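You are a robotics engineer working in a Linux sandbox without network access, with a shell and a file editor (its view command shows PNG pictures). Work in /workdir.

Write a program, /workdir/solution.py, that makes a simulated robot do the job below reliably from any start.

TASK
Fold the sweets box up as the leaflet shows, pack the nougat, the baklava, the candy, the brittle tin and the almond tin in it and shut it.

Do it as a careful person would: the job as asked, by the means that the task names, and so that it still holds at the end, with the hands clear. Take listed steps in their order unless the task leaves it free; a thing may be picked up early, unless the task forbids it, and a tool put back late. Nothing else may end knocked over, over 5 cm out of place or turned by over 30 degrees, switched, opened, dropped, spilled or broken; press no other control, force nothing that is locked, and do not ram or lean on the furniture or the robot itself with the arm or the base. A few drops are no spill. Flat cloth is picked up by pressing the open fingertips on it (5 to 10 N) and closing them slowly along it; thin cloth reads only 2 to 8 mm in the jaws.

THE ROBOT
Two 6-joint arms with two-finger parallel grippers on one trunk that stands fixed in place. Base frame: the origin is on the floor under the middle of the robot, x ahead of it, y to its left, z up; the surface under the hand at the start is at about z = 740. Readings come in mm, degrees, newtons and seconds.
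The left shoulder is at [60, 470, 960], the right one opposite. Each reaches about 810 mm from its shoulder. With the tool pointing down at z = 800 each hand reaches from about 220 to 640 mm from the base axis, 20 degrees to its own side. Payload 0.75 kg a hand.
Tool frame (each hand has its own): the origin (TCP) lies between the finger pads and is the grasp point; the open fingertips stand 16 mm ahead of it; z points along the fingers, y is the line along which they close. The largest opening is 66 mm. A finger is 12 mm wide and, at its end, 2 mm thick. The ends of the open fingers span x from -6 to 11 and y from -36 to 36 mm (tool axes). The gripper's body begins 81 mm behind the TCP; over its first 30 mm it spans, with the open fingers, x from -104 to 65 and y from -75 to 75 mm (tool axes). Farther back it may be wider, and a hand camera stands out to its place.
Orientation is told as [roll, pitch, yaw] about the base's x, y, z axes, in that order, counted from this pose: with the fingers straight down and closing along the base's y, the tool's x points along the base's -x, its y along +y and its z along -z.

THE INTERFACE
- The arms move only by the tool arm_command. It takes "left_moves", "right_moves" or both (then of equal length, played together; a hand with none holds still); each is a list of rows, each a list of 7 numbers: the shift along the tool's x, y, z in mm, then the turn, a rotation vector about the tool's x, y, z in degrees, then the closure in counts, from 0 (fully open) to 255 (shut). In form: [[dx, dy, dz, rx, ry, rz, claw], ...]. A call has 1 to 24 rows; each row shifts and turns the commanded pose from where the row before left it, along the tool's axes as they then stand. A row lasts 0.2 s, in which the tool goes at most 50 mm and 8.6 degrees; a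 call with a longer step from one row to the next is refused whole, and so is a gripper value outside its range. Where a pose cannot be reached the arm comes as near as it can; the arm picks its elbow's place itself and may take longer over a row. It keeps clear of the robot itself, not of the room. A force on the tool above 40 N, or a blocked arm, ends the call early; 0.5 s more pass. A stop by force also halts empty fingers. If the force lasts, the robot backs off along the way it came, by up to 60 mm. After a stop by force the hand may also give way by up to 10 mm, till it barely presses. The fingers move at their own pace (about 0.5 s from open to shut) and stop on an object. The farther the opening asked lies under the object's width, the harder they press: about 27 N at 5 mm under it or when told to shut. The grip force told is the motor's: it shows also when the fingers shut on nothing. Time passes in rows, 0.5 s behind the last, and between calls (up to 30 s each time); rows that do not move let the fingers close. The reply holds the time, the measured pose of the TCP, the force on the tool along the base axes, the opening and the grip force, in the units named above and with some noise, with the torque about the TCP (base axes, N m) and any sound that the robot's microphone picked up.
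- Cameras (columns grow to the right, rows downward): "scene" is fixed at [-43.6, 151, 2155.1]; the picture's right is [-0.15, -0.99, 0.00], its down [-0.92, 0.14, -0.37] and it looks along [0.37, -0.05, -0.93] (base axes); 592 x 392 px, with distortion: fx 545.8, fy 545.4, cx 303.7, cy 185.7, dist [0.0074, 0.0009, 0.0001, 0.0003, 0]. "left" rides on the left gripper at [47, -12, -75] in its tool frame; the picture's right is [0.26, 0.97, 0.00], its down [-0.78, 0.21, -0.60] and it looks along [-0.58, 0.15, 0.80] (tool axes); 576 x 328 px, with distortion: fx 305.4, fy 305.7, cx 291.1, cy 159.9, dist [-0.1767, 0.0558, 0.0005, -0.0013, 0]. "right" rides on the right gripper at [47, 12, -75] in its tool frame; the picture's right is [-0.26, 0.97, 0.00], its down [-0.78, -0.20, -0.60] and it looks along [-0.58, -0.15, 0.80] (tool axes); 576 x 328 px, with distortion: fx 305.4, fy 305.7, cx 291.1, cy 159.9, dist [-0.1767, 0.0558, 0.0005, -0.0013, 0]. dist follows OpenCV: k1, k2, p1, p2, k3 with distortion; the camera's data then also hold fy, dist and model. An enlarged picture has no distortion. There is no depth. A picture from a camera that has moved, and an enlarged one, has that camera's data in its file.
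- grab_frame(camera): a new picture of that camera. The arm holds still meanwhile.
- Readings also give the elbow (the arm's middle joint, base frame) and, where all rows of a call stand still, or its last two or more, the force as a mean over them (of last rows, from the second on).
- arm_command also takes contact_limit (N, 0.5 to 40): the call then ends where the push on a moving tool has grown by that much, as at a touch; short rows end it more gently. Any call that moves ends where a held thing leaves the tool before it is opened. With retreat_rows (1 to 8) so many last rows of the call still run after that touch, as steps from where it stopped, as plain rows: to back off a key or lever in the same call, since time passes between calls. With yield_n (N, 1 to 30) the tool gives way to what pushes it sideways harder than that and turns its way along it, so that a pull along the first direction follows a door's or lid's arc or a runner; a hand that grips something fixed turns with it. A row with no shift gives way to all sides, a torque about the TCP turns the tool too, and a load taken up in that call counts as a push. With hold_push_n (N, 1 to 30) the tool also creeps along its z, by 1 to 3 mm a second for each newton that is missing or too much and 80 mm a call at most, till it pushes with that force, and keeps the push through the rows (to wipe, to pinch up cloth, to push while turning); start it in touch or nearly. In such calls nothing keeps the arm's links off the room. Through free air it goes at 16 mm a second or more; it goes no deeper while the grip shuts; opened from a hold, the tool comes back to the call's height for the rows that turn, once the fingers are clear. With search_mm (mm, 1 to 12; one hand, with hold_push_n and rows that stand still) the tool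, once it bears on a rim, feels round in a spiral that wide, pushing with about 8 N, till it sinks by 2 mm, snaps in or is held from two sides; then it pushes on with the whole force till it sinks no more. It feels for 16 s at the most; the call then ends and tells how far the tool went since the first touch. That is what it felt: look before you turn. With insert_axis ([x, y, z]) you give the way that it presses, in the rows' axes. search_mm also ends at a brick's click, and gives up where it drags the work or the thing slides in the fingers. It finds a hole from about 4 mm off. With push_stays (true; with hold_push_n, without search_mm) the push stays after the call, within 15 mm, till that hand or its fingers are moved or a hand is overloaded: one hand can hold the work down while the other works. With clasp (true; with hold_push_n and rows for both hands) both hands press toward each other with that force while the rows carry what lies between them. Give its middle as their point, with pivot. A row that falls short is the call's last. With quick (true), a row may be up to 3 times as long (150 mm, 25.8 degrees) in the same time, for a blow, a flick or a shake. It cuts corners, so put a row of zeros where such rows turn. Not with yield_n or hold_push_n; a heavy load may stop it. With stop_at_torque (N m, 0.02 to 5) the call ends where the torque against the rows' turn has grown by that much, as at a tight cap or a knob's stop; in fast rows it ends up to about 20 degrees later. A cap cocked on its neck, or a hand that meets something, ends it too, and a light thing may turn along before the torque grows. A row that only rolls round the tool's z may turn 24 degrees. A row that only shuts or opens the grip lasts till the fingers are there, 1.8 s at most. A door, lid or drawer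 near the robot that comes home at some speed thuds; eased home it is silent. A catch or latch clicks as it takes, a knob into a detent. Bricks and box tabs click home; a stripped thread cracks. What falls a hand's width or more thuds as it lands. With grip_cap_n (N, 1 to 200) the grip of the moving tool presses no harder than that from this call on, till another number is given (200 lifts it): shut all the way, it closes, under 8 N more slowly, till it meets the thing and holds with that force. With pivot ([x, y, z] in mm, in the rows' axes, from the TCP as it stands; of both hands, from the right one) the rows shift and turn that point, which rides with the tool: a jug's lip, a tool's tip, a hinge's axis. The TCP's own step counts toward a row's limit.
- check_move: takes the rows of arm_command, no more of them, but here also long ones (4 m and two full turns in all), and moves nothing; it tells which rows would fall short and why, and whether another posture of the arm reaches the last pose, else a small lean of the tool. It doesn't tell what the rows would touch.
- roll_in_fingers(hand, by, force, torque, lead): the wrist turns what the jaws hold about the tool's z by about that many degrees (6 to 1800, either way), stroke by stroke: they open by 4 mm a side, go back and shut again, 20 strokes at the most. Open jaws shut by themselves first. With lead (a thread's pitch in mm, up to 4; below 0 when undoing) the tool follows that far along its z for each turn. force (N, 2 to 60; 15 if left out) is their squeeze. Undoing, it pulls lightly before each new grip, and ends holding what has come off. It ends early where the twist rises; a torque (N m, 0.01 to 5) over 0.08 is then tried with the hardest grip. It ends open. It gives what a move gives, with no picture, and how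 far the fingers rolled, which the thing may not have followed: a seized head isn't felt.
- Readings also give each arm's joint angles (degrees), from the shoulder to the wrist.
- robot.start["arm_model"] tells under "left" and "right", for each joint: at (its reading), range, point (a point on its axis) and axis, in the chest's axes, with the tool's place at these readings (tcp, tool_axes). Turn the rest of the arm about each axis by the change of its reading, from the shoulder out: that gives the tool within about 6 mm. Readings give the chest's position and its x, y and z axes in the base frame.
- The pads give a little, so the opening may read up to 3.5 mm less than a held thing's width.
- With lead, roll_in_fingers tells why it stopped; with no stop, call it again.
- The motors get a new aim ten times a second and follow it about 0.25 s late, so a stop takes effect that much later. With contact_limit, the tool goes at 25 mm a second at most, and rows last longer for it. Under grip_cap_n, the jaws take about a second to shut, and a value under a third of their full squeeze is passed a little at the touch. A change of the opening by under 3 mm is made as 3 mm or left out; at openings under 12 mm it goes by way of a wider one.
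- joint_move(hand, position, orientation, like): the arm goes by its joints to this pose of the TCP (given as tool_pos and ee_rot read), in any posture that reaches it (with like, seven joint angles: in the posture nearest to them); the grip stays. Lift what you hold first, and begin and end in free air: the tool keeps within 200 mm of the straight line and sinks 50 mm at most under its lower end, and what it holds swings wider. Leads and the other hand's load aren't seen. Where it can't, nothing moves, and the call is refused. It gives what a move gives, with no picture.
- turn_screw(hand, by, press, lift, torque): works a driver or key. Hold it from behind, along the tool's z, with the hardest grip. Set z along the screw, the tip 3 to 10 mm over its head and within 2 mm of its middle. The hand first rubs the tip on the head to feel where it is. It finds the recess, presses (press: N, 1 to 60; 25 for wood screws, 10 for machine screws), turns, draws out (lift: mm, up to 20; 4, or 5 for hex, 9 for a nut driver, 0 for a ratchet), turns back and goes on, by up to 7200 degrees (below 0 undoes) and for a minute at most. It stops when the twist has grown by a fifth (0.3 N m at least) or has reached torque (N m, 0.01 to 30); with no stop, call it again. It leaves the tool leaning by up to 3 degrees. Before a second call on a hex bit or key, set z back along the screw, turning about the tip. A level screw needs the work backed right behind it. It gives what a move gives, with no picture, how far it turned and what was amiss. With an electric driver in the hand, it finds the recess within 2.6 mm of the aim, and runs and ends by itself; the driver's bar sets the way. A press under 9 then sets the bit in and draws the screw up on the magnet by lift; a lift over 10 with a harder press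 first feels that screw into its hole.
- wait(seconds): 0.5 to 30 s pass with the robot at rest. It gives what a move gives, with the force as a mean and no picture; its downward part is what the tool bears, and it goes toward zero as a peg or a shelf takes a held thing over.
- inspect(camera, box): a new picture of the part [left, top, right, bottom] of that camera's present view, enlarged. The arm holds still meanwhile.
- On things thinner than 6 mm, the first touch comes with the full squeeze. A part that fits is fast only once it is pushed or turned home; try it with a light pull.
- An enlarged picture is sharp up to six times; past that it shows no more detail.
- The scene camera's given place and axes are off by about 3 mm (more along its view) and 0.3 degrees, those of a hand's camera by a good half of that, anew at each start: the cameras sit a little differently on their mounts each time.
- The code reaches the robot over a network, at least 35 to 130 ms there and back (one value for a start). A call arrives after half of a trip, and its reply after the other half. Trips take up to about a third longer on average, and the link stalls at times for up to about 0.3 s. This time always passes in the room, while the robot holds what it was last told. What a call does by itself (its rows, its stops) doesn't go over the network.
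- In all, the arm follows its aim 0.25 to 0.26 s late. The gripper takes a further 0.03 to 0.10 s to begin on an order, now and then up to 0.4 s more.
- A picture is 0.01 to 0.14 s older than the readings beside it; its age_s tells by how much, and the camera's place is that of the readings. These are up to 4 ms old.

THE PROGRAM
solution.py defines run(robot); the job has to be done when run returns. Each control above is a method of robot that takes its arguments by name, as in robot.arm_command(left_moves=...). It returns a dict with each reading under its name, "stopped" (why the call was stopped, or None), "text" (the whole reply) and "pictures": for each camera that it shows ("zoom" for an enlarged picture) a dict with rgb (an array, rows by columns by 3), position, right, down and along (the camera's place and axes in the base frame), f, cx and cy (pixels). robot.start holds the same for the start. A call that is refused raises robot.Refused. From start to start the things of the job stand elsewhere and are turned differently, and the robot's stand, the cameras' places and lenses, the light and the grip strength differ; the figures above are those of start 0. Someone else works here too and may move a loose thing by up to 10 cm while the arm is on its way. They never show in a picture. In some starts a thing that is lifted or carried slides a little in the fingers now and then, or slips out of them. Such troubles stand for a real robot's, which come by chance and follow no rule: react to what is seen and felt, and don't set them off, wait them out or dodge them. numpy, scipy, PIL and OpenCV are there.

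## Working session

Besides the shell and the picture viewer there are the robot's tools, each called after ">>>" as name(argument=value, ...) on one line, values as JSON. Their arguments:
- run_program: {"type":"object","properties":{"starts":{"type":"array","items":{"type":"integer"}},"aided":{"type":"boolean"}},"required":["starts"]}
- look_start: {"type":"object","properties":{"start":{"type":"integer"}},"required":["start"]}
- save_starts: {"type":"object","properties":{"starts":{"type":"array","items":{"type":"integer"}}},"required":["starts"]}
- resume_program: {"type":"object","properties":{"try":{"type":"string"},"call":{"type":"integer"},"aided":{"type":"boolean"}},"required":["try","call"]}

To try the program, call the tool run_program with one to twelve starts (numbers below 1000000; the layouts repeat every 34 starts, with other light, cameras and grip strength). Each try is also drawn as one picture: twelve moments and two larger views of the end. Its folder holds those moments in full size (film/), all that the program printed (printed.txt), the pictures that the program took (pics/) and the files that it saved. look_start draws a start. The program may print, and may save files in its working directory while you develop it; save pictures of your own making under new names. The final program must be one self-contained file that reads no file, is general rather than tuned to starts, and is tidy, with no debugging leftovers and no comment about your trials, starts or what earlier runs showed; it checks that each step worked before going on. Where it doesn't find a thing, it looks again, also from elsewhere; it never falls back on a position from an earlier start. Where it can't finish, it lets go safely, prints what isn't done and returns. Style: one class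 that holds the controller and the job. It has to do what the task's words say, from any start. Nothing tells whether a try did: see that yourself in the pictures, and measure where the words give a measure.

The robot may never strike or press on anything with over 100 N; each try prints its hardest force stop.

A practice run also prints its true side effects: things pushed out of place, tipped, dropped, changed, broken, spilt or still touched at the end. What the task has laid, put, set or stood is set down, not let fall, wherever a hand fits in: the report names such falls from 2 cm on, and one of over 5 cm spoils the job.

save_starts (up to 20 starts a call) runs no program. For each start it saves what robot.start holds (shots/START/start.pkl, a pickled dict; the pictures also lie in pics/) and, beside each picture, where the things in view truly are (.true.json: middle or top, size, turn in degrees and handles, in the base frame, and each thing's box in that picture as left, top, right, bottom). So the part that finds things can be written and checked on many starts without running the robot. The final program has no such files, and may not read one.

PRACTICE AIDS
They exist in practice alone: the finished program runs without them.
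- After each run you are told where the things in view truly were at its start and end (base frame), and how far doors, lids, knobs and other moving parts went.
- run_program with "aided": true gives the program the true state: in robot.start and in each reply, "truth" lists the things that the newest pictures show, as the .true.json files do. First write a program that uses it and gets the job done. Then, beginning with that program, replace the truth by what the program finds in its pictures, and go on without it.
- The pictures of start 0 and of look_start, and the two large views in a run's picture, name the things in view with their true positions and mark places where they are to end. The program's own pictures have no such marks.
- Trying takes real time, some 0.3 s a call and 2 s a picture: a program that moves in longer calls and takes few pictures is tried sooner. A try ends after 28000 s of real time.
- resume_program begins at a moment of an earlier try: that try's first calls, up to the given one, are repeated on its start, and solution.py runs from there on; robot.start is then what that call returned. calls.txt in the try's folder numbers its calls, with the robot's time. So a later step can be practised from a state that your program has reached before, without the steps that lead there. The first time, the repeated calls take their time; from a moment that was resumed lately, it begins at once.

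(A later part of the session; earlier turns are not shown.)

```bash
cd /workdir; sed -n 1,300p dev/job.py
```

```text
    # ------------------------------------------------------------------ planning

    def whim(self, tries=0):
        """A random share of a choice's worth, so that what has failed is tried in another way."""
        return self.random.normal(0, min(3, self.troubles + tries))

    def standing(self, folds, skip=()):
        """The panels that are off the table, as blocks (map from the base frame, low corner, high corner)."""
        found = []
        for name, F in panel_frames(folds).items():
            outline = np.array(PANELS[name][3], float)
            if name not in skip and carry(F, np.c_[outline, 0 * outline[:, 0]])[:, 2].max() > 4:
                found.append((inverse(self.box() @ F), np.r_[outline.min(0), 0], np.r_[outline.max(0), CARD]))
        return found

    def lying(self, skip=None):
        """The sweets as blocks."""
        return [(inverse(on_table(place)), size * (-0.5, -0.5, 0), size * (0.5, 0.5, 1) + CARD * UP)
                for name, place in self.sweets.items() if name != skip for size in [np.array(SWEETS[name].size)]]

    def room(self, balls, blocks, touching=()):
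        """Least gap from a hand to table, trunk, easel and blocks; the fingers may touch the last named."""
        centre, radius, depth = balls[:, :3], balls[:, 3], balls[:, 4]
        x, z = centre[:, 0], centre[:, 2]
        weight = np.maximum(1, 70 / (depth + 20))
        gaps = [(z - radius - TABLE - CARD)[depth > 40], trunk_gap(balls) + 10,
                (np.maximum(self.far_edge + 0.2 * (z - TABLE) - x, abs(centre[:, 1]) - 300) - radius)[depth > 70]]
        for group, part in ((blocks, depth > 0), (touching, depth > 70)):
            for F, low, high in group:
                p = carry(F, centre)
                gaps.append(((np.linalg.norm(p - np.clip(p, low, high), axis=1) - radius) * weight)[part])
        return min(gap.min() for gap in gaps)

    def slack(self, hand, poses, forces=(0, 0, 0)):
        """How far the joints keep from their limits, and the arm from the trunk, while the fingertips push."""
        q = np.array([self.solve(hand, M) for M in poses])
        if abs(np.diff(q, axis=0, prepend=q[:1])).max() > 100 or (q > JOINT_HIGH).any() or (q < JOINT_LOW).any():
            return -1.0
        if np.any(forces):
            forces = np.broadcast_to(forces, (len(q), 3))
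            q = np.r_[q, q + [joint_loads(hand, *pair)[1] / SERVO for pair in zip(q, forces)]]
        low, high = (q - JOINT_LOW) * (1, 1, 1, 1, 0.4, 0.5), (JOINT_HIGH - q) * (1, 1, 1, 1, 1, 0.5)
        tips = [arm_chain(hand, a)[0] @ frame(p=TIP) for a in q]
        near = [hand_balls(hand, M, OPEN) for M in tips if M[0, 3] < 380]
        return min(low.min(), high.min(), *(trunk_gap(balls)[0] / 2 for balls in near))

    @staticmethod
    def tips_at(point, R):
        """Pose with orientation R whose fingertips' lower edge is at a point."""
        return frame(R, point) @ frame(p=(4.5 * np.sign(R[2, 0]) * (abs(R[2, 0]) > 0.1), 0, 0))

    def tips_on(self, spot, R):
        return self.tips_at(carry(self.box(), spot), R)

    def holds(self, hand, spots, scenes, force, rolls=(0, 180)):
        """Ways to press the fingertips on one of the spots, as (room, worth, pose, opening, balls), best first."""
        found = []
        for (spot, worth), heading, tilt, roll in product(spots, range(-110, 31, 20), (0, 15, 25, 35, 45), rolls):
            M = self.tips_on(spot, lean(heading * SIDE[hand], tilt, roll))
            slack = self.slack(hand, [M], force)
            if slack > 2 and self.margin(hand, self.back_off(M, 65)) > 2:
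                for opening in (OPEN, 40) if spot[2] == CARD else (0,):
                    balls = hand_balls(hand, M, opening)
                    room = min(self.room(balls[balls[:, 4] > 15], scene) for scene in scenes)
                    balls = np.r_[balls, hand_balls(hand, self.back_off(M, 65), opening)[2 * len(FINGER):]]
                    found.append((min(slack * 2, room, 18), worth - tilt / 15 + opening / 15, M, opening, balls))
        return sorted(found, key=lambda o: -o[0] - o[1])

    @staticmethod
    def pair(works, holds):
        """The way to work and the way to hold that suit each other best, as (merit, room, work, hold)."""
        best = (-np.inf, -np.inf, None, None)
        for work, hold in product(works, holds):
            if min(work[0], hold[0]) + work[1] + hold[1] > best[0]:
                room = min(work[0], hold[0], room_between(work[-1], hold[-1]) - 10)
                best = max(best, (room + work[1] + hold[1], room, work, hold), key=lambda b: b[0])
        return best

    def plan(self, courses, marks, spots, moving, hidden=()):
        """Choose among (hand, worth, course) and among the spots where the other hand may hold the card."""
        family = set(moving) | {n for n in PANELS if PANELS[n][0] in moving}
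        others, choices = self.standing(self.folds, family | set(hidden)) + self.lying(), []
        own = [self.standing({**self.folds, **courses[0][2](u).folds}, set(PANELS) - family) for u in marks]
        for hand in sorted({c[0] for c in courses}):
            works = []
            for _, worth, course in (c for c in courses if c[0] == hand):
                steps = [course(u) for u in marks]
                slack = self.slack(hand, [s.pose for s in steps], [1.5 * s.force for s in steps])
                above = self.back_off(steps[0].pose, 120)
                if slack > 2 and self.margin(hand, above) > 2:
                    balls = [hand_balls(hand, step.pose, step.opening) for step in steps]
                    room = min(self.room(b, others, o) for b, o in zip(balls, own))
                    balls.append(hand_balls(hand, above, steps[0].opening)[2 * len(FINGER):])
                    works.append((min(2 * slack, room, 18), worth + self.whim(), hand, course, np.vstack(balls)))
            holds = self.holds(OTHER[hand], spots, [others + o for o in own], -21 * UP)
            choices.append(self.pair(sorted(works, key=lambda o: -o[0] - o[1]), holds))
        _, room, work, hold = max(choices, key=lambda c: c[0])
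        if room < -2:
            raise Failed(f"there is no room for both hands at the {title(moving[0])}")
        print('plan', title(moving[0]), round(room, 1), np.round(work[:2], 1), work[2], work[3](marks[0]).pose[:3, 2], np.round(hold[:2], 1), carry(inverse(self.box()), hold[2][:3, 3]), hold[2][:3, 2], hold[3])  #dev
        return work[2], work[3], hold[2], hold[3]

    # ------------------------------------------------------------------ working on the card

    def press_down(self, hand, M, opening, force):
        """Put the fingertips on the card and keep them pressed."""
        self.travel(hand, self.back_off(M, 65), opening)
        self.move(hand, frame(p=6 * UP) @ M, step=12)
        self.bear_down(hand, M, opening, force)

    def bear_down(self, hand, M, opening, force):
        """From just above M, feel for the card and press on it with a force."""
        push = np.r_[force, 0][:4]
        self.settle(hand)
        self.follow(**{hand: self.line(hand, [M], step=3) + [(M, opening, (0, 0, -6, push[3]))]})
        self.goal[hand] = M = self.pose(hand)
        self.follow(**{hand: [(M, opening, push * (k, k, k, 1)) for k in (0.6, 0.85, 1)]})
        self.say('press', hand)
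        short = -push[2] - self.reply[hand + "_contact_force"][2]
        if abs(short) > 3:
            self.follow(**{hand: [(M, opening, push - (0, 0, np.clip(0.8 * short, -6, 3), 0))]})

    def let_up(self, hand):
        M = self.goal[hand]
        path = [(M, self.opening(hand), self.push[hand] * k) for k in (0.6, 0.3, 0)]
        self.follow(**{hand: path + self.line(hand, [frame(p=8 * UP) @ M, self.back_off(M, 70)], step=15)})

    def play(self, hand, steps, gain=1.0, grip=None):
        path = [(s.pose, s.opening, (*(gain * s.force), s.finger * s.opening / 2)) for s in steps]
        self.follow(grip, **{hand: path})

    def engage(self, hand, step, hold, spread, opening=0):
        """Hold the card down with the other hand and bring the working one to its first step."""
        push = unit(step.force * (1, 1, 0))
        wide = frame(p=-push * (3 if opening else 7)) @ step.pose
        self.travel(hand, self.back_off(wide, 120), max(opening, step.opening))
        self.press_down(OTHER[hand], hold, spread, -2 * push - 21 * UP)
        self.move(hand, self.back_off(wide, 55 if opening else 25), step=20)
        self.move(hand, wide, step=8)
        self.settle(hand, 1.5)
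        self.move(hand, step.pose, step=4, opening=step.opening)

    def steer(self, hand, course, start, goal, stride=12, short=1, stop=np.inf):
        """Push along a course, by as much force as it takes to keep up; tells how far it got, and the gain."""
        marks = np.arange(start, goal + 20.0)
        track = np.array([carry(s.pose, (0, s.finger * s.opening / 2, 0)) for s in map(course, marks)])
        at, gain, finger = start, 1.0, course(start).finger
        for _ in range(40):
            aim = min(goal + 1, at + stride)
            self.play(hand, [course((at + aim) / 2), course(aim)], gain)
            miss = np.linalg.norm(track - carry(self.pose(hand), (0, finger * self.width(hand) / 2, 0)), axis=1)
            at = marks[miss.argmin()]
            gain = max(0.4, gain + 0.04 * (aim - at))
            self.say(f'aim {aim:.0f} got {at:.0f} off {miss.min():.1f} gain {gain:.2f}', hand)
            if at >= goal - short or gain > (1.5 if at > stop else 2.6) or miss.min() > 9:
                break
        self.rep(f'got {at:.0f} off {miss.min():.1f} gain {gain:.2f}', hand)
        return at, gain

    def ease(self, hand, course, at, gain):
        """Let a bent panel spring back gently, and take both hands off."""
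        rest = 0.65 * (at - 17)
        self.folds.update(course(rest + 5).folds)
        self.follow(**{hand: [(s.pose, s.opening, (*(max(0, 0.7 * gain * (u - rest) / (at - rest)) * s.force), 0))
                              for u in np.linspace(at, rest - 6, 10) for s in [course(u)]]})
        self.say('eased', hand)
        self.move(hand, opening=min(OPEN, self.opening(hand) + 12))
        self.move(hand, self.goal[hand] @ frame(p=(0, 0, -45)), self.back_off(self.goal[hand], 85), step=15)
        self.let_up(OTHER[hand])

    def tow(self, hand, places):
        """Poses of a hand whose fingertips stay on one spot of the card while it passes through the places."""
        things = self.lying() + self.standing(self.folds)

        def track(option, chosen=places):
            return [self.tips_at(carry(on_table(p), (*option[:2], CARD)), lean(*option[2:])) for p in chosen]

        def merit(option):
            poses = track(option, places[[0, -1]])
            slack = self.slack(hand, poses, -11 * UP)
            room = self.room(hand_balls(hand, poses[0], 40), things) if slack > 0 else -99
            return min(2 * slack, room, 14) - option[3] / 2 - abs(option[0]) / 30 + abs(option[1] - 75) / 30

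        front = (-85, -55) if self.folds["front ear", 1] < 20 else (-25, -10)
        spots = front if hand == self.front_hand() else (205, 235)
        return track(max(product((-50, -20, 0, 20, 50), spots, SIDE[hand] * np.arange(-120, 1, 30), (0, 5, 15, 30),
                                 (0, 180)), key=merit))

    def drag(self, goal):
        """Slide the box to a place, with fingertips pressed on its floor and, while that lies flat, on its lid."""
        places = np.linspace(self.place, goal, int(max(abs(goal - self.place) * (1, 1, 2.5)) / 5) + 2)
        hands = HANDS if self.folds["back"] + self.folds["lid"] < 10 else [self.front_hand()]
        tracks = {hand: self.tow(hand, places) for hand in hands}
        print('tow', *[(carry(inverse(self.box()), t[0][:3, 3]), t[0][:3, 2]) for t in tracks.values()])  #dev
        for hand in hands:
            self.travel(hand, self.back_off(tracks[hand][0], 65), 40)
        self.follow(**{h: self.line(h, [frame(p=10 * UP) @ tracks[h][0]], step=12) for h in hands})
        self.follow(**{h: self.line(h, tracks[h][:1], step=4) + [(tracks[h][0], 40, -10 * UP)] * 2 for h in hands})
        pull = {h: 4 * unit(tracks[h][-1][:3, 3] - tracks[h][0][:3, 3]) - 10 * UP for h in hands}
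        self.follow(**{h: [(M, 40, pull[h]) for M in tracks[h][1:]] for h in hands})
        for h in hands: self.rep('dragged', h)  #dev
        self.place = np.array(goal, float)
        self.follow(**{h: [(self.pose(h), 40, -k * UP) for k in (8, 4)]
                       + [(frame(p=z * UP) @ self.pose(h), 40, (0, 0, 0)) for z in (5, 20, 45, 70)] for h in hands})

    def crease(self, name, along):
        """Frame of a crease on the table: x runs out over the flat panel, y along the crease."""
        _, point, axis, _ = PANELS[name]
        axis = np.r_[axis, 0.0]
        return self.box() @ frame(np.c_[np.cross(UP, axis), -axis, UP], np.r_[point, 0] + along * abs(axis))

    @staticmethod
    def pinch_pose(C, tilt, finger, x, z, angle, width):
        """Pose with the inner fingertip at x, z by a crease, rolled inward by angle."""
        R = turn(1, -angle) @ turn(0, tilt) @ axes(-UP, (finger, 0, 0))
        return C @ frame(R, (x, 0, z + 4.5 * abs(sin(tilt)))) @ frame(p=(0, finger * width / 2, 0))

    def pinch(self, name, height, middle, trim, roll=42, press=21, inset=4):
        """Start a fold: one fingertip pins the crease, the other takes the edge, and the hand rolls inward."""
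        width = height * cos(self.folds[name]) + inset
        level, wide = trim - np.degrees(np.arctan2(2.6, width)), width + 5
        blocks = self.standing(self.folds, [name] + [n for n in PANELS if PANELS[n][0] == name]) + self.lying()
        other = {h: self.balls(OTHER[h]) for h in HANDS}

        def merit(option):
            hand, along, tilt, finger = option
            poses = [self.pinch_pose(self.crease(name, middle + along), tilt, finger, -inset, z, a, width)
                     for z, a in ((60, 0), (CARD, 0), (CARD, roll / 2), (CARD, roll))]
            slack = self.slack(hand, poses, -press * UP)
            balls = [hand_balls(hand, M, wide) for M in poses] if slack > 0 else []
            room = min([min(self.room(b, blocks), room_between(b, other[hand])) for b in balls] or [-99])
            return min(2 * slack, room, 16) - abs(tilt) / 4 - abs(along) / 15 + slack / 20

        best = max(product(HANDS, (-25, 0, 25), range(-30, 31, 10), (1, -1)), key=lambda o: merit(o) + self.whim())
        if merit(best) < -8:
            raise Failed(f"there is no room to pinch the {title(name)}")
        print('pinch', title(name), best, round(merit(best), 1))  #dev
        hand, along, tilt, finger = best
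        C = self.crease(name, middle + along)
        pose = partial(self.pinch_pose, C, tilt, finger)
        self.travel(hand, pose(-inset, 25, level, wide), wide)
        self.move(hand, pose(-inset, 9, level, wide), step=8)
        self.bear_down(hand, pose(-inset, CARD, level, wide), wide, (0, 0, -press, -0.4 * finger * width))
        x, _, z = carry(inverse(C) @ self.pose(hand), (0, -finger * wide / 2, 0)) - 4.5 * abs(sin(tilt)) * UP
        self.rep(f'down x {x:.1f}', hand)
        force = self.push[hand][2] * UP - 5 * C[:3, 0]
        self.move(hand, pose(x, z, level, width), force=(*force, -finger * width / 2), opening=height - 12, grip=16, rest=4)
        width = self.width(hand)
        x = carry(inverse(C) @ self.pose(hand), (0, -finger * width / 2, 0))[0]
        self.rep(f'shut x {x:.1f} z {z:.1f} p {-force[2]:.0f} g {self.reply[hand+"_finger_force"]}', hand)
        if width < height * cos(self.folds[name]) - 4:
            raise Failed(f"the fingers slid on the {title(name)}")
        self.goal[hand] = pose(x, z, level, width)
        force += UP * np.clip(np.linalg.norm(self.reply[hand + "_contact_force"]) - 26, 0, 5)
        self.move(hand, pose(x, z, level + roll, width), force=(*force, -finger * width / 2), step=6, rest=1)
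        self.rep(f'roll {np.degrees(np.arccos(-self.pose(hand)[2,2])):.1f}', hand)
        if self.width(hand) > height - 9:
            self.call("wait", seconds=7)
            self.folds[name] = 25.0
        x = carry(inverse(C) @ self.pose(hand), (0, -finger * self.width(hand) / 2, 0))[0]
        self.move(hand, force=(0, 0, -press / 3, -finger * width / 2), rest=1)
        self.move(hand, pose(x, z, level + roll - 7, OPEN), force=(0, 0, -press / 3, -finger * OPEN / 2),
                  opening=OPEN, rest=1)
        self.move(hand, *(pose(x - 2, z + up, level + roll / 3, OPEN) for up in (6, 60)), grip=200)

    @staticmethod
    def bend_step(name, height, C, out, tilt, finger, angle):
        """One finger's inner face behind a panel that stands at angle."""
        along, normal = np.array([cos(angle), 0, sin(angle)]), np.array([sin(angle), 0, -cos(angle)])
        out = np.interp(angle, (40, 100), (out, min(out, 5)))
        up = along if angle > 84 - out else np.array([sin(out + 6), 0, cos(out + 6)])
        tip = height * along + CARD / 2 * (normal + UP) - BITE * up
        tip[2] = max(tip[2], 4 + 4.5 * abs(sin(tilt)))
        opening = np.interp(angle, (30, 90), (36, 22))
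        R = turn(1, out) @ turn(0, tilt) @ axes(-UP, (finger, 0, 0))
        lever = np.interp(angle, (75, 90), (height, height - BITE))
        rise = np.interp(angle, (15, 60, 90, 160), (35, 5, 0, -70))
        force = C[:3, :3] @ np.array([-cos(rise), 0, sin(rise)]) * 4.4 * height / lever / sin(angle + rise)
        return Step(C @ frame(R, tip) @ frame(p=(0, -finger * opening / 2, 0)), opening, force, finger, {name: angle})

    def bend(self, name, height, middle, goal):
        """Fold a half raised panel over to goal while the other hand holds the card down."""
        start = self.folds[name]
        courses = [(hand, out / 4 - abs(tilt) / 10,
                    partial(self.bend_step, name, height, self.crease(name, middle + along), out, tilt, finger))
                   for hand, along, out, tilt, finger in product(
                       HANDS, (-15, 15), (5, 12, 20, 28), (-40, -30, -15, 0, 15, 30, 40), (1, -1))]
        C = inverse(self.box()) @ self.crease(name, middle)
        spots = [(carry(C, (-d, a, CARD)).round(3), -d / 12 - abs(a) / 25) for d in (85, 110) for a in (-45, 0, 45)]
        hand, course, *hold = self.plan(courses, np.linspace(start, goal, 5), spots, [name])
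        self.engage(hand, course(start), *hold)
        at, gain = self.steer(hand, course, start, goal, stop=124 if name[0] == "side" else np.inf)
        self.call("wait", seconds=10)
        self.rep("dwelt", hand)
        self.ease(hand, course, at, gain)

    def ear_step(self, name, tilted, finger, angle):
        """One finger's inner face low behind an ear that has turned by angle."""
        end = np.sign(PANELS[name][1][1])
```

```bash
cd /workdir; sed -n 301,520p dev/job.py
```

```text
        F = self.box() @ panel_frames({**self.folds, name: angle})[name]
        inward = unit(F[:3, 2] * (1, 1, 0))
        facing = turn(2, name[1] * end * np.interp(angle, (0, 150), (8, -12))) @ inward
        R = axes(tilted[:, 2], -finger * facing)
        tip = carry(F, (94.5 * name[1], np.interp(angle, (60, 140), (128, 133)) * end, -0.5))
        tip[2] = TABLE + np.interp(angle, (20, 60), (17, 11))
        opening = np.interp(angle, (120, 150), (10, 8)) + 38 * max(0, tilted[:, 2] @ inward)
        return Step(frame(R, tip) @ frame(p=(0, -finger * opening / 2, 0)), opening, 1.5 * inward, finger,
                    {name: angle})

    def tuck(self, name, goal):
        """Turn an ear inward."""
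        start, inward = self.folds[name], -name[1] * self.box()[:3, 0]
        away = -np.sign(PANELS[name][1][1])
        aslant = unit(inward + away * self.box()[:3, 1])
        courses = [(hand, -tilt / 4 + 40 * min(0, R[:, 2] @ inward, R[:, 2] @ aslant),
                    partial(self.ear_step, name, R, finger))
                   for hand in HANDS for heading, tilt in [(0, 0), *product((-60, -90, -120), (8, 16, 24))]
                   for R in [lean(heading * SIDE[hand], tilt)] for finger in (1, -1)]
        spots = [((0, d, CARD), -d / 12) for d in (10, 30)] if away > 0 else [(RIM, 0)]
        hand, course, *hold = self.plan(courses, np.linspace(start, goal, 5), spots, [name])
        self.engage(hand, course(start), *hold, opening=26)
        at, gain = self.steer(hand, course, start, goal, 18)
        self.call("wait", seconds=10)
        self.rep("dwelt", hand)
        self.ease(hand, course, at, gain)

    def roll_step(self, start, along, tilt, finger, angle):
        """The fingers behind the front wall, its rim and the inner wall, which have turned by angle in all."""
        usual = [[np.interp(u, ROLL.sum(1), column) for column in ROLL.T] for u in (sum(start), angle)]
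        folds = usual[1] + np.subtract(start, usual[0]) * np.clip(1 - (angle - sum(start)) / 40, 0, 1)
        folds = dict(zip(("front", "rim", "inner"), folds))
        C = self.crease("front", along)
        F = inverse(C) @ self.box() @ panel_frames(folds)["inner"]
        tip = carry(F, (along, -141 - np.interp(angle, (120, 180, 270), (37, 35, 33)),
                        np.interp(angle, (90, 180, 220), (-3, -1, 0))))
        out = np.interp(angle, (20, 60, 180, 270), (32, 38, 38, 0))
        if angle < 60:
            under = carry(F, (along, -190, 0)) - BITE * np.array([sin(out - 20), 0, cos(out - 20)]) + (3, 0, 0)
            tip += min(1, (60 - angle) / 20) * (under - tip)
            tip[2] = max(tip[2], 4)
        outside = tip @ (sin(folds["front"]), 0, -cos(folds["front"]))
        astride = min(OPEN, (np.interp(angle, (205, 245), (9, CARD / 2)) - outside) / sin(folds["front"] + out))
        opening = np.interp(angle, (70, 140, 160), (0, 50, astride)) if angle < 160 else astride
        rise = np.interp(angle, (15, 60, 105, 140, 180, 225, 270), (45, 25, 0, -45, -85, -75, -40))
        size = np.interp(angle, (15, 110, 140, 180, 225, 270), (2.5, 2.5, 4.5, 7, 6, 4))
        R = turn(1, out) @ turn(0, tilt) @ axes(-UP, (-finger, 0, 0))
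        force = C[:3, :3] @ np.array([-cos(rise), 0, sin(rise)]) * size
        return Step(C @ frame(R, tip) @ frame(p=(0, -finger * opening / 2, 0)), opening, force, finger, folds)

    def pressers(self, hand, balls):
        """The best way for a hand to press on the rim beside the other one, as (room, pose)."""
        far = np.sign(cos(self.place[2]))
        spots = [((x * far, -78, 57), -abs(x + 55) / 15) for x in (-65, -50)]
        holds = self.holds(hand, spots, [self.lying()], -28 * UP, (90, 270))
        holds = [(room, worth + 8 * abs(M[:3, 0] @ self.box()[:3, 1]), M, b) for room, worth, M, _, b in holds]
        _, room, _, hold = self.pair([(18, 0, balls)], sorted(holds, key=lambda o: -o[0] - o[1]))
        return room, hold and hold[2]

    def roll_over(self):
        """Raise the front wall, roll the inner wall over the ears and press its tabs into their slots."""
        preset = [self.folds[name] for name in ("front", "rim", "inner")]
        start, along = sum(preset), 25 * np.sign(cos(self.place[2]))
        hand, other = self.front_hand(), OTHER[self.front_hand()]
        courses = []
        for tilt, finger in product((-20, -10, 0, 10, 20), (1, -1)):
            course = partial(self.roll_step, preset, along, tilt, finger)
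            room = self.pressers(other, hand_balls(hand, course(270).pose, 10))[0]
            courses.append((hand, min(room, 12) - abs(tilt) / 3, course))
        spots = [((0, d, CARD), -d / 12) for d in (20, 40)]
        marks = [u for u in (start, 60, 105, 150, 190, 230, 270) if u >= start]
        hand, course, *hold = self.plan(courses, marks, spots, ["front", "rim"], FRONT_EARS)
        self.engage(hand, course(start), *hold)
        at, gain = self.steer(hand, course, start, 182, short=6)
        if at < 170:
            self.ease(hand, course, at, gain)
            return
        for first in range(185, 270, 30):
            self.play(hand, [course(u) for u in range(first, first + 30, 5)])
            self.say(f'v {first}', hand)
        self.folds.update(front=90.0, rim=58.0, inner=120.0)
        self.let_up(other)
        self.latch(hand, course(270).pose)

    def latch(self, hand, M):
        """With the doubled wall between one hand's fingers, press on its rim with the other till the tabs click."""
        other, self.heard = OTHER[hand], ""
        for force in (26, 31, 34):
            for grip in (12, 12, 5):
                self.move(hand, M, opening=0, grip=grip, rest=4)
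                self.say(f'squeeze {grip}', hand)
            self.place[:2] += self.box()[:2, 1] * (carry(inverse(self.box()), self.pose(hand)[:3, 3])[1] + 80.5)
            self.rep(f'squeezed {self.place}', hand)
            room, P = self.pressers(other, self.balls(hand))
            print('presser', round(room, 1), P[:3, 2])  #dev
            if room < -2:
                raise Failed("there is no room to press on the rim")
            self.press_down(other, P, 0, -(force - 6) * UP)
            for push in (force, force, force + 2):
                self.follow(**{other: [(self.goal[other], 0, (*self.push[other][:2], -push))] * 4})
                self.follow(3, **{hand: [(M, 0, (0, 0, 0))] * 8})
                self.rep(f'press {self.heard} w {self.width(hand)}', other)
                if self.heard.count("click") > 1:
                    break
            self.call("wait", seconds=3)
            self.let_up(other)
            if self.heard.count("click") > 1:
                break
        self.folds.update(LOCKED if "click" in self.heard else {"front": 52.0, "rim": 40.0, "inner": 73.0})
        self.move(hand, opening=28, grip=200, rest=2)
        self.move(hand, M @ frame(p=(0, 0, -60)), step=15)

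    def front_hand(self):
        return "right" if cos(self.place[2]) > 0 else "left"

    def lift_step(self, name, along, out, finger, angle):
        """The fingers on a wing of the lid, which has risen by angle."""
        folds = {"back": angle, "lid": 0}
        F = self.box() @ panel_frames({**self.folds, **folds})[name]
        R = self.box()[:3, :3] @ turn(0, 0.7 * angle - out) @ axes(-UP, (finger, 0, 0))
        return Step(frame(R, carry(F, (103 * name[1], along, CARD / 2))), 26, F[:3, 1] * angle / 35, 0, folds)

    def lift_lid(self, goal=70):
        """Take the lid by a wing and raise it, so that a hand can get behind it."""
        start = self.folds["back"]
        courses = [(hand, -abs(out - 30) / 10, partial(self.lift_step, ("wing", s), along, out, finger))
                   for hand, s, along, out, finger in product(HANDS, (1, -1), (195, 215), (20, 30, 40), (1, -1))]
        spots = [((x, y, CARD), y / 10) for x in (-30, 0, 30) for y in (-20, 10)]
        hand, course, *hold = self.plan(courses, np.linspace(start, goal, 4), spots, ["back", "lid"])
        self.travel(hand, course(start).pose @ frame(p=(0, 0, -70)), 26)
        self.press_down(OTHER[hand], *hold, -21 * UP)
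        self.move(hand, course(start).pose, step=12)
        self.move(hand, opening=0, grip=12, rest=5)
        self.play(hand, [course(u)._replace(opening=0) for u in np.linspace(start, goal, 17)[1:]])
        self.rep('up', hand)
        self.call("wait", seconds=8)
        self.play(hand, [course(u)._replace(opening=0) for u in np.linspace(goal, 0.45 * goal, 9)], 0)
        self.folds.update(back=0.4 * goal, lid=0.0)
        self.move(hand, opening=26, grip=200, rest=1)
        self.move(hand, self.goal[hand] @ frame(p=(0, 0, -50)), step=15)
        self.let_up(OTHER[hand])

    def lid_step(self, R, rest, reach, angle):
        """The shut fingertips on the outside of the lid, which points angle from flat."""
        back = np.interp(angle, (sum(rest), max(112, sum(rest) + 35)), (rest[0], 90))
        folds = {"back": back, "lid": angle - back}
        F = self.box() @ panel_frames(folds)["lid"]
        along, inward = F[:3, 1], F[:3, 2]
        clear = np.degrees(np.arctan2(R[:, 2] @ inward, -R[:, 2] @ along))
        short, depth = max(0, 12 - clear), np.interp(clear, (15, 50), (BITE + 5, 158 - reach))
        tip = carry(F, (0, 292.5 - depth * cos(short), -depth * sin(short))) - inward * 4 * abs(R[:, 0] @ inward)
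        return Step(frame(R, tip), 0, inward * 170 / (175 - depth), 0, folds)

    def behind_lid(self, goal, reach, hold=None):
        """Hold the box by its rim and bring the other hand behind the lid; tells that hand and its course."""
        rest, hand = (self.folds["back"], self.folds["lid"]), OTHER[self.front_hand()]
        courses = [(hand, -abs(tilt - 45) / 5 - aside / 10,
                    partial(self.lid_step, lean(self.place[2] - 90 + aside * SIDE[hand], tilt, roll), rest, reach))
                   for tilt, aside, roll in product((30, 38, 45, 52), (0, 15, 30), (0, 90, 180, 270))]
        _, course, pose, _ = self.plan(courses, np.linspace(sum(rest), goal, 5), [(RIM, 0)], ["back", "lid"])
        first = course(sum(rest))
        wide = frame(p=-12 * unit(first.force)) @ first.pose
        self.travel(hand, wide @ frame(p=(0, 0, -45)), 0)
        self.press_down(OTHER[hand], pose if hold is None else hold, 0, -18 * UP)
        self.move(hand, wide, step=10)
        return hand, course

    def raise_back(self):
        """Stand the back wall up and let its crease set."""
        start = self.folds["back"] + self.folds["lid"]
        hand, course = self.behind_lid(118, 70)
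        self.play(hand, [course(u) for u in np.linspace(start, 118, 24)])
        self.rep('up', hand)
        self.call("wait", seconds=10)
        self.play(hand, [course(u) for u in np.linspace(118, 52, 14)], 0)
        self.folds.update(back=44.0, lid=12.0)
        self.move(hand, self.goal[hand] @ frame(p=(0, 0, -50)), step=15)
        self.let_up(OTHER[hand])

    def horn_pose(self, tilt, depth):
        """The shut fingers leaning out over the rim by tilt, with their tips depth past its inner corner."""
        R = lean(self.place[2] + 90, tilt, 180)
        return frame(R, carry(self.box(), (0, -75.5, 54))) @ frame(p=(4.5 + 0.3 * max(depth, 0), 0, depth))

    def shut(self):
        """Push the lid down, with the other hand's fingers as a shoehorn for the flap."""
        start, front = self.folds["back"] + self.folds["lid"], self.front_hand()
        hand, course = self.behind_lid(150, 95, self.tips_on(RIM, lean(self.place[2] + 90, 45, 180)))
        self.play(hand, [course(u) for u in np.linspace(start, 144, 23)])
        self.rep('ajar', hand)
        M = self.goal[front]
        self.follow(**{front: [(M, 0, self.push[front] * k) for k in (0.6, 0.3, 0)]
                       + self.line(front, [self.horn_pose(44, 0) @ frame(p=(3, 0, 0)), self.horn_pose(42, 6)], step=4)})
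        self.rep('horn', front)
        stages = np.array([(144, 42, 6, 1, 0), (148, 38, 7, 1, 1), (152, 27, 7, 2, 3), (158, 24, 7, 3, 4),
                           (163, 28, 7, 3.5, 4), (167, 35, 6, 3.5, 4), (171, 42, 5, 3.5, 4)])
        for a, b in zip(stages, stages[1:]):
            marks = np.linspace(a, b, 5)[1:]
            self.follow(**{front: [(self.horn_pose(*m[1:3]), 0, m[4] * self.box()[:3, 1] - 2 * UP) for m in marks],
                           hand: [(course(m[0]).pose, 0, m[3] * course(m[0]).force) for m in marks]})
            self.say(f'horn {b}', front)
            self.rep(f'horn {b[0]}', hand)
        self.move(front, self.goal[front] @ frame(p=(0, 0, -12)), self.back_off(self.goal[front], 70), step=6)
        self.rep('off', hand)
        self.play(hand, [course(u) for u in np.linspace(172, 180, 6)], 3)
        self.play(hand, [course(180)] * 3, 5)
        self.rep('down', hand)
        if self.pose(hand)[2, 3] > course(177).pose[2, 3]:
            self.play(hand, [course(u) for u in np.linspace(168, 80, 22)], 0)
            self.folds.update(back=55.0, lid=45.0)
            self.move(hand, self.goal[hand] @ frame(p=(0, 0, -50)), step=15)
        else:
            self.call("wait", seconds=10)
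            self.folds.update(back=89.0, lid=93.0, flap=87.0)
            self.let_up(hand)
```

```bash
cd /workdir; cat dev/sweets.py dev/main.py
```

```text
    # ------------------------------------------------------------------ the sweets

    @staticmethod
    def tinted(view, low, high, pale, dull, glare=False):
        """The pixels of a view that lie within a range of shades; where glare is allowed for, paler ones count too."""
        hue, saturation, value = np.moveaxis(view["hsv"], 2, 0)
        vivid = (saturation > pale) & (saturation + value / 2 > dull) | glare & (saturation > 0.09) & (value > 0.85)
        return cv2.medianBlur(np.uint8(((hue - low) % 360 < high - low) & vivid & (saturation * value > 0.085)), 3)

    def beside_box(self, view):
        """The pixels of a view that are well clear of the box."""
        frames, mask = frames_at(self.place, self.folds)[CHART[tuple(FACE.T)]], np.zeros_like(view["tone"], np.uint8)
        points = np.einsum("nij,nj->ni", frames[:, :3, 1::-1], FACE / 2 - 200) + frames[:, :3, 3]
        pixels, seen = project(view, view["camera"], points)
        mask[tuple(np.int32(pixels[seen]).T[::-1])] = 1
        return cv2.dilate(mask, np.ones((25, 25), np.uint8)) == 0

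    def patch(self, view, name, spot, held):
        """How far a sweet's patch round a spot reaches in all directions, and the pixels to the mm there."""
        size = view["f"] / ((spot - view["camera"][:3, 3]) @ view["camera"][:3, 2])
        mask, light = self.tinted(view, *SWEETS[name].shades, self.beside_box(view)), view["hsv"][..., 2]
        if held and mask.any():
            mask &= light > 0.55 * np.percentile(light[mask > 0], 60)
        found = np.argwhere(mask)[:, ::-1]
        found = found[np.linalg.norm(found - project(view, view["camera"], spot)[0], axis=1) < 58 * size]
        if size < 0 or len(found) < 400 * size ** 2:
            return None
        labels = cv2.connectedComponents(cv2.dilate(mask, None, iterations=int(2 * size)))[1][found[:, 1], found[:, 0]]
        return view, (found[labels == np.bincount(labels).argmax()] @ COMPASS).max(0), size

    def sight(self, views, name, reach=np.inf, height=0.0):
        """Where the views show a sweet within reach of its last place, and by how many mm its outline misses."""
        votes, sweet = 0, SWEETS[name]
        for view in views:
            pixels, seen = project(view, view["camera"], GROUND + (14 + height) * UP)
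            shades = self.tinted(view, *sweet.shades, self.beside_box(view))
            tint = self.tinted(view, *sweet.mark) + 0.4 * (reach < np.inf) * shades
            votes = votes + sample(tint, pixels) * seen
        votes = cv2.blur(votes, (7, 7)) - 2.5 * cv2.blur(votes, (25, 25))
        votes *= (cv2.blur(np.float32(self.bare), (25, 25)) > 0.35) & (GROUND[..., 0] < 800)
        for other, place in self.sweets.items():
            away = np.linalg.norm(GROUND[..., :2] - place[:2], axis=2)
            votes *= away < reach if other == name else away > 30 * (sweet.shades[0] < 0 > SWEETS[other].shades[0])
        spot = GROUND.reshape(-1, 3)[votes.argmax()]
        patches = [p for view in views for p in [self.patch(view, name, spot + (12 + height) * UP, height > 0)] if p]
        if votes.max() < 0.12 or not patches:
            return None, np.inf

        def misfit(place):
            points = carry(on_table(place, height or CARD * self.in_box(spot)), sweet_corners(name))
            miss = np.concatenate([((project(view, view["camera"], points)[0] @ COMPASS).max(0) - extent - 0.5) / size
                                   for view, extent, size in patches])
            return np.where(miss > 0, 1.5 * np.log1p(abs(miss) / 1.5), miss)

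        yaws = (0,) if sweet.round else (0, 45, 90, 135)
        fit = min((least_squares(misfit, (*spot[:2], yaw)) for yaw in yaws), key=lambda f: f.cost)
        return fit.x, np.sqrt(np.mean(fit.fun ** 2))

    @staticmethod
    def carried(place, before, after):
        """Where a thing comes to lie when what it lies on moves from before to after."""
        at = carry(on_table(after) @ inverse(on_table(before)), (*place[:2], TABLE))
        return np.r_[at[:2], place[2] + after[2] - before[2]]

    def hand_for(self, name):
        """The hand on whose side a sweet lies; between the arms, the one on whose side it belongs."""
        y = self.sweets[name][1] if name in self.sweets else 0
        return "left" if y + 150 * np.sign(SWEETS[name].slot[1]) > 0 else "right"

    def look_down(self, hand, spot, distance, tries=0):
        """A view of a spot on the table, from as nearly above it as the hand can take one."""
        things, other = self.standing(self.folds) + self.lying(), self.balls(OTHER[hand])

        def merit(M):
            slack = self.slack(hand, [M])
            balls = hand_balls(hand, M, OPEN) if slack > 0 else None
            room = -99 if balls is None else min(self.room(balls, things), room_between(balls, other) - 10)
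            steep = -(M @ self.mount[hand])[2, 2]
            return min(2 * slack, room, 16) + 12 * steep - abs(self.solve(hand, M)[5]) / 40 + self.whim(tries)

        M = max((self.viewpoint(hand, np.r_[spot[:2], TABLE + 15], distance, lean(*angles))
                 for angles in product(range(0, 360, 30), (0, 15, 30), (0, 90, 180, 270))), key=merit)
        self.travel(hand, M, OPEN)
        self.move(hand, rest=1)
        return self.prepare(self.look(hand))

    def search(self, name, views=()):
        """Find a sweet: in the views given, in the scene camera's, then all over the table from the hands."""
        own = self.hand_for(name)
        spots = [(own, 400, 380), (own, 580, 330), (own, 420, 0), (own, 330, 520), (own, 560, 520), (own, 600, 130),
                 (OTHER[own], 400, 380), (OTHER[own], 580, 330), (OTHER[own], 450, 540)]
        looks = [lambda: views, lambda: [self.prepare(self.look("scene"))]]
        looks += [lambda h=h, x=x, y=y: [self.look_down(h, (x, y * SIDE[h]), 360)] for h, x, y in spots]
        for look in looks:
            for view in look():
                place, miss = self.sight([view], name)
                if miss < 2.1:
                    print('found', name, view['name'], place, round(miss, 1))  #dev
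                    self.sweets[name] = place
                    return
        raise Failed(f"the {name} is nowhere to be seen")

    def examine(self, name):
        """Take a close look at a sweet, wherever it has got to."""
        for tries in range(5):
            last = self.sweets[name]
            view = self.look_down(self.hand_for(name), last, 200, tries)
            place, miss = self.sight([view], name, 150)
            self.seen_sweet(view, name, place, miss)  #dev
            if miss > 3.5:
                self.search(name)
                continue
            self.sweets[name] = place
            if np.linalg.norm((place - last)[:2]) < 25:
                return
        raise Failed(f"the {name} cannot be made out")

    def grips(self, name, place, tilt, turns, things):
        """Ways to have the fingers on a sweet at a place, as (merit, pose), best first."""
        sweet, hand, found = SWEETS[name], self.hand_for(name), []
        height = (CARD if self.in_box(place) else 0) + 7 + 4.5 * abs(sin(tilt))
        for yaw in range(0, 360, 15) if sweet.round else turns:
            R = turn(2, yaw) @ turn(0, tilt) @ axes(-UP, (1, 0, 0))
            M = on_table(place) @ frame(R, R[:, 2] * (6, 6, 0) + height * UP)
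            poses = [M, M @ frame(p=(0, 0, -30)), M @ frame(p=(0, 0, -65))]
            slack = self.slack(hand, poses + [frame(p=22 * UP) @ M])
            if slack > 1.5:
                opening = sweet.size[yaw // 90 % 2] + (5 if self.in_box(place) else 10)
                room = min(self.room(hand_balls(hand, X, opening), things) for X in poses)
                roll = abs(self.solve(hand, M)[5])
                found.append((min(2 * slack, 2 * room, 16) + min(room, 30) / 10 - roll / 100, M, opening))
        return sorted(found, key=lambda o: -o[0])

    def in_box(self, place):
        return abs(carry(inverse(self.box()), (*place[:2], TABLE))).max() < 84

    def transfer_plan(self, name, goal, turns):
        """The best way to take a sweet to a goal, as (merit, pose at the pick, pose at the goal, opening)."""
        things, best = self.standing(self.folds) + self.lying(name), (-np.inf, None, None, None)
        for tilt, across in product((0, 10, -10, 18, -18, 26, -26, 34, -34), turns):
            picks, drops = (self.grips(name, p, tilt, (across, across + 180), things) for p in (self.sweets[name], goal))
            if picks and drops:
                merit = min(picks[0][0], drops[0][0]) - abs(tilt) / 8 + across / 45 + self.whim()
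                best = max(best, (merit, picks[0][1], drops[0][1], drops[0][2]), key=lambda b: b[0])
        return best

    def free_spots(self, name, zone):
        """Places on the bare table, clear of the zone and the other sweets, nearest first."""
        hand = self.hand_for(name)
        bare = cv2.distanceTransform(self.bare, cv2.DIST_L2, 5) * GRID[1]
        spots = [np.array([x, y * SIDE[hand]], float) for x in range(300, 600, 25) for y in range(250, 560, 25)]
        spots = [p for p in spots if bare[int(p[0] / GRID[1]), int((p[1] + 750) / GRID[1])] > 55
                 and cv2.pointPolygonTest(zone, tuple(p), True) < -85
                 and all(np.linalg.norm(p - q[:2]) > 95 for n, q in self.sweets.items() if n != name)]
        return sorted(spots, key=lambda p: np.linalg.norm(p - self.sweets[name][:2]) + abs(p[0] - 440))

    def zone(self, places):
        """The ground that the flat blank covers at the places."""
        rim = np.array([e[1] for e in self.edges])
        return cv2.convexHull(np.float32(np.vstack([carry(on_table(p), rim)[:, :2] for p in places])))

    def set_aside(self, name, zone):
        """Move a sweet to a free spot, turned so that it is easy to pack."""
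        self.examine(name)
        for spot in self.free_spots(name, zone)[:6]:
            if self.transfer_plan(name, (*spot, 90), (0, 90))[0] > 4:
                return self.transfer(name, np.r_[spot, 90], (0, 90))
        raise Failed(f"there is no place to put the {name} aside")

    def correction(self, name, hand, expected, height=0.0):
        """The move that takes a sweet from where it should be to where the hand's camera sees it, if it does."""
        self.sweets[name] = expected
        view = self.prepare(self.look(hand))
        place, miss = self.sight([view], name, 40 if height else 130, height)
        self.seen_sweet(view, name, place, miss, height)  #dev
        if miss > 3:
            return None
        twist = 0 if SWEETS[name].round else wrap(2 * (place[2] - expected[2])) / 2
        return on_table(np.r_[place[:2], expected[2] + twist]) @ inverse(on_table(expected))

    def pick_up(self, name, pick, opening):
        """Close the fingers on a sweet and lift it; after some trouble, a sweet that is hard to see is felt for."""
        hand = self.hand_for(name)
        self.travel(hand, pick @ frame(p=(0, 0, -60)), opening, lowest=60)
        self.move(hand, pick @ frame(p=(0, 0, -32)), step=12, rest=1)
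        shift = self.correction(name, hand, self.sweets[name])
        if shift is None and self.troubles:
            shift = np.eye(4)
        if shift is None or abs((shift @ pick - pick) * (60, 60, 60, 1)).max() > 14:
            raise Failed(f"the {name} is not where it was")
        pick = shift @ pick
        self.move(hand, pick @ frame(p=(0, 0, -20)), step=8)
        self.settle(hand)
        self.move(hand, pick, step=6)
        self.move(hand, opening=0, grip=6, rest=6)
        self.rep(f'grip {self.reply[hand + "_finger_force"]}', hand)
        self.move(hand, frame(p=12 * UP) @ pick, pick @ frame(p=(0, 0, -40)), step=10)

    def set_down(self, name, hand, goal, drop, opening):
        """Carry the held sweet to a goal, allow for how it sits in the fingers, and let go once it lies there."""
        above = frame(p=8 * UP) @ drop @ frame(p=(0, 0, -60 if self.in_box(goal) else -25))
        if self.width(hand) > 25:
            self.travel(hand, above, 0, lowest=45, load=name)
        if self.width(hand) < 25:
            raise Failed(f"the {name} slipped out")
        self.move(hand, frame(p=26 * UP) @ drop, step=10, rest=1)
        self.settle(hand)
        shift = self.correction(name, hand, np.array(goal, float), 26 + CARD * self.in_box(goal))
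        if shift is not None and abs((shift @ drop - drop) * (60, 60, 60, 1)).max() < 20:
            drop = inverse(shift) @ drop
            self.move(hand, frame(p=22 * UP) @ drop, step=3)
        self.move(hand, drop, step=5)
        self.move(hand, drop, force=-2 * UP)
        self.rep('set', hand)
        self.move(hand, opening=opening, force=-1 * UP, grip=200, rest=1)
        self.move(hand, frame(p=15 * UP) @ drop, above, step=10)

    def transfer(self, name, goal, turns):
        """Pick a sweet up and set it down at a goal, or else back where it was."""
        hand, origin = self.hand_for(name), self.sweets[name]
        merit, pick, drop, opening = self.transfer_plan(name, goal, turns)
        print('transfer', name, round(merit, 1), pick is not None and pick[:3, 2], drop is not None and drop[:3, 2])  #dev
        if merit < -2:
            raise Failed(f"the {name} cannot be reached")
        self.pick_up(name, pick, opening if self.in_box(origin) else OPEN)
        try:
            self.set_down(name, hand, goal, drop, opening)
        except Failed:
            if self.opening(hand) == 0 and self.width(hand) > 25:
                self.set_down(name, hand, origin, pick, opening)
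            raise

    # ------------------------------------------------------------------ the job

    def attempt(self, action, *arguments, moved=()):
        """Try an action, come clear whatever happens, and look at the box; tells whether the action ran through."""
        try:
            action(*arguments)
            self.troubles = 0
        except (Failed, self.robot.Refused) as trouble:
            print("Trouble:", trouble)
            self.troubles += 1
            self.withdraw()
        self.observe(moved)
        return not self.troubles

    def station(self, middle):
        """The place, square between the arms, that has the box's y = middle in front of the trunk."""
        lid = np.sign(cos(self.place[2]))
        x = max(402 if middle else 385, self.near_edge + 92)
        return np.array([x, -middle * lid, self.place[2] - wrap(self.place[2] - 90 + 90 * lid)])

    def make_room(self, clear=68, within=(6, 14, 4)):
        """Move the sweets out of the way and slide the blank square between the arms."""
        for _ in range(12):
            station = self.station(75)
            zone = self.zone(np.linspace(self.place, station, 5))
            near = [n for n, p in self.sweets.items() if cv2.pointPolygonTest(zone, tuple(p[:2]), True) > -clear]
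            if near:
                self.attempt(self.set_aside, near[0], zone)
            elif (abs(self.place - station) > within).any():
                self.attempt(self.drag, station)
            else:
                return
        raise Failed("the blank could not be slid into place")

    def work_on(self, name, action, *arguments):
        """Try an action on a panel, after putting the box back in its place if it has strayed."""
        self.make_room(40, (10, 25, 6))
        self.attempt(action, *arguments, moved=[name])

    def centre_box(self):
        for _ in range(3):
            if (abs(self.place - self.station(0)) > (14, 18, 180)).any():
                self.attempt(self.drag, np.r_[self.station(0)[:2], self.place[2]])

    def start_fold(self, name, height, middle, enough):
        for trim in (0, 0, 1, -1, 2, -2):
            if self.folds[name] < enough:
                self.work_on(name, self.pinch, name, height, middle, trim)
        if self.folds[name] < enough:
            raise Failed(f"the {title(name)} did not come off the table")

    def fold(self, name, goal, enough, action):
        """Bend a panel to goal, and farther each time, till it stays at enough."""
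        for _ in range(4):
            if self.folds[name] >= enough:
                return
            self.work_on(name, action, goal)
            if self.folds[name] > enough - 20:
                goal = min(152, goal + (enough + 4 - self.folds[name]) / 0.62)
        if self.folds[name] < enough - 6:
            raise Failed(f"the {title(name)} does not stay up")

    def fold_up(self, name, height, middle, goal, enough):
        self.start_fold(name, height, middle, 16)
        self.fold(name, goal, enough, partial(self.bend, name, height, middle))
        self.mark(title(name).replace(' ', '_'))

    def fold_sides(self):
        for side in (1, -1):
            self.fold_up(("side", side), 50, 0, 140, 80)

    def fold_front(self):
        self.start_fold("inner", 49, 0, 12)
        for side in (1, -1):
            self.fold(("front ear", side), 136, 76, partial(self.tuck, ("front ear", side)))
        self.mark('ears')
        for _ in range(3):
            if not self.locked():
                self.work_on("front", self.roll_over)
        if not self.locked():
            raise Failed("the front wall did not lock")

    def fold_back(self):
        for side in (1, -1):
            self.fold(("back ear", side), 140, 76, partial(self.tuck, ("back ear", side)))
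        self.mark('bears')
        for side in (1, -1):
            self.fold_up(("wing", side), 42, 228, 141, 86)
        self.fold_up("flap", 42, 0, 128, 70)
        for _ in range(5):
            if self.folds["back"] > 36:
                self.mark('back')
                return
            self.work_on("back", self.raise_back if self.folds["back"] > 18 else self.lift_lid)
        if self.folds["back"] < 18:
            raise Failed("the back wall did not come up")

    def slot(self, name):
        """A sweet's place in the box: in one of two rows, the one on its own hand's side."""
        across, left = SWEETS[name].slot
        at = carry(self.box(), (across, 2.5 + left * np.sign(cos(self.place[2])), 0))
        return np.r_[at[:2], self.place[2] + 90]

    def packed(self, name):
        """Whether a sweet lies in its place in the box."""
        miss = self.sweets[name] - self.slot(name)
        return np.linalg.norm(miss[:2]) < 7 and (SWEETS[name].round or abs(wrap(2 * miss[2])) < 24)

    def stow(self, name):
        """Put a sweet in its place, by way of a handier spot if need be, and look at it there."""
        self.examine(name)
        if self.packed(name):
            return
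        if self.transfer_plan(name, self.slot(name), (0,))[0] > 2 or self.in_box(self.sweets[name]):
            self.transfer(name, self.slot(name), (0,))
        else:
            self.set_aside(name, self.zone([self.place]))
        self.examine(name)

    def put_in(self, name):
        for _ in range(6):
            self.centre_box()
            if self.attempt(self.stow, name) and self.packed(name):
                return
        raise Failed(f"the {name} is not in its place")

    def pack(self):
        """Pack the sweets in their order, then go over them once more."""
        for name in [*SWEETS] * 2:
            self.put_in(name)
        self.mark('packed')

    def close(self):
        for _ in range(4):
            self.attempt(self.shut, moved=["back"])
            if self.folds["back"] + self.folds["lid"] > 176:
                return
        raise Failed("the lid does not stay shut")

    def work(self, first=0):
        steps = [("finding the blank", self.calibrate), ("laying it square", self.make_room),
                 ("the side walls", self.fold_sides), ("the front wall", self.fold_front),
                 ("the back wall and the lid", self.fold_back), ("packing", self.pack), ("shutting", self.close)]
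        for i, (_, step) in enumerate(steps):
            if i < first: continue  #dev
            try:
                step()
                self.mark(f'step{i + 1}')
            except (Failed, self.robot.Refused) as trouble:
                print(f"Stopped, because {trouble}. Not done: {', '.join(what for what, _ in steps[i:])}.")
                with suppress(Failed, self.robot.Refused):
                    self.withdraw()
                    self.stand_by()
                return
        print("The box is folded, packed and shut.")
```

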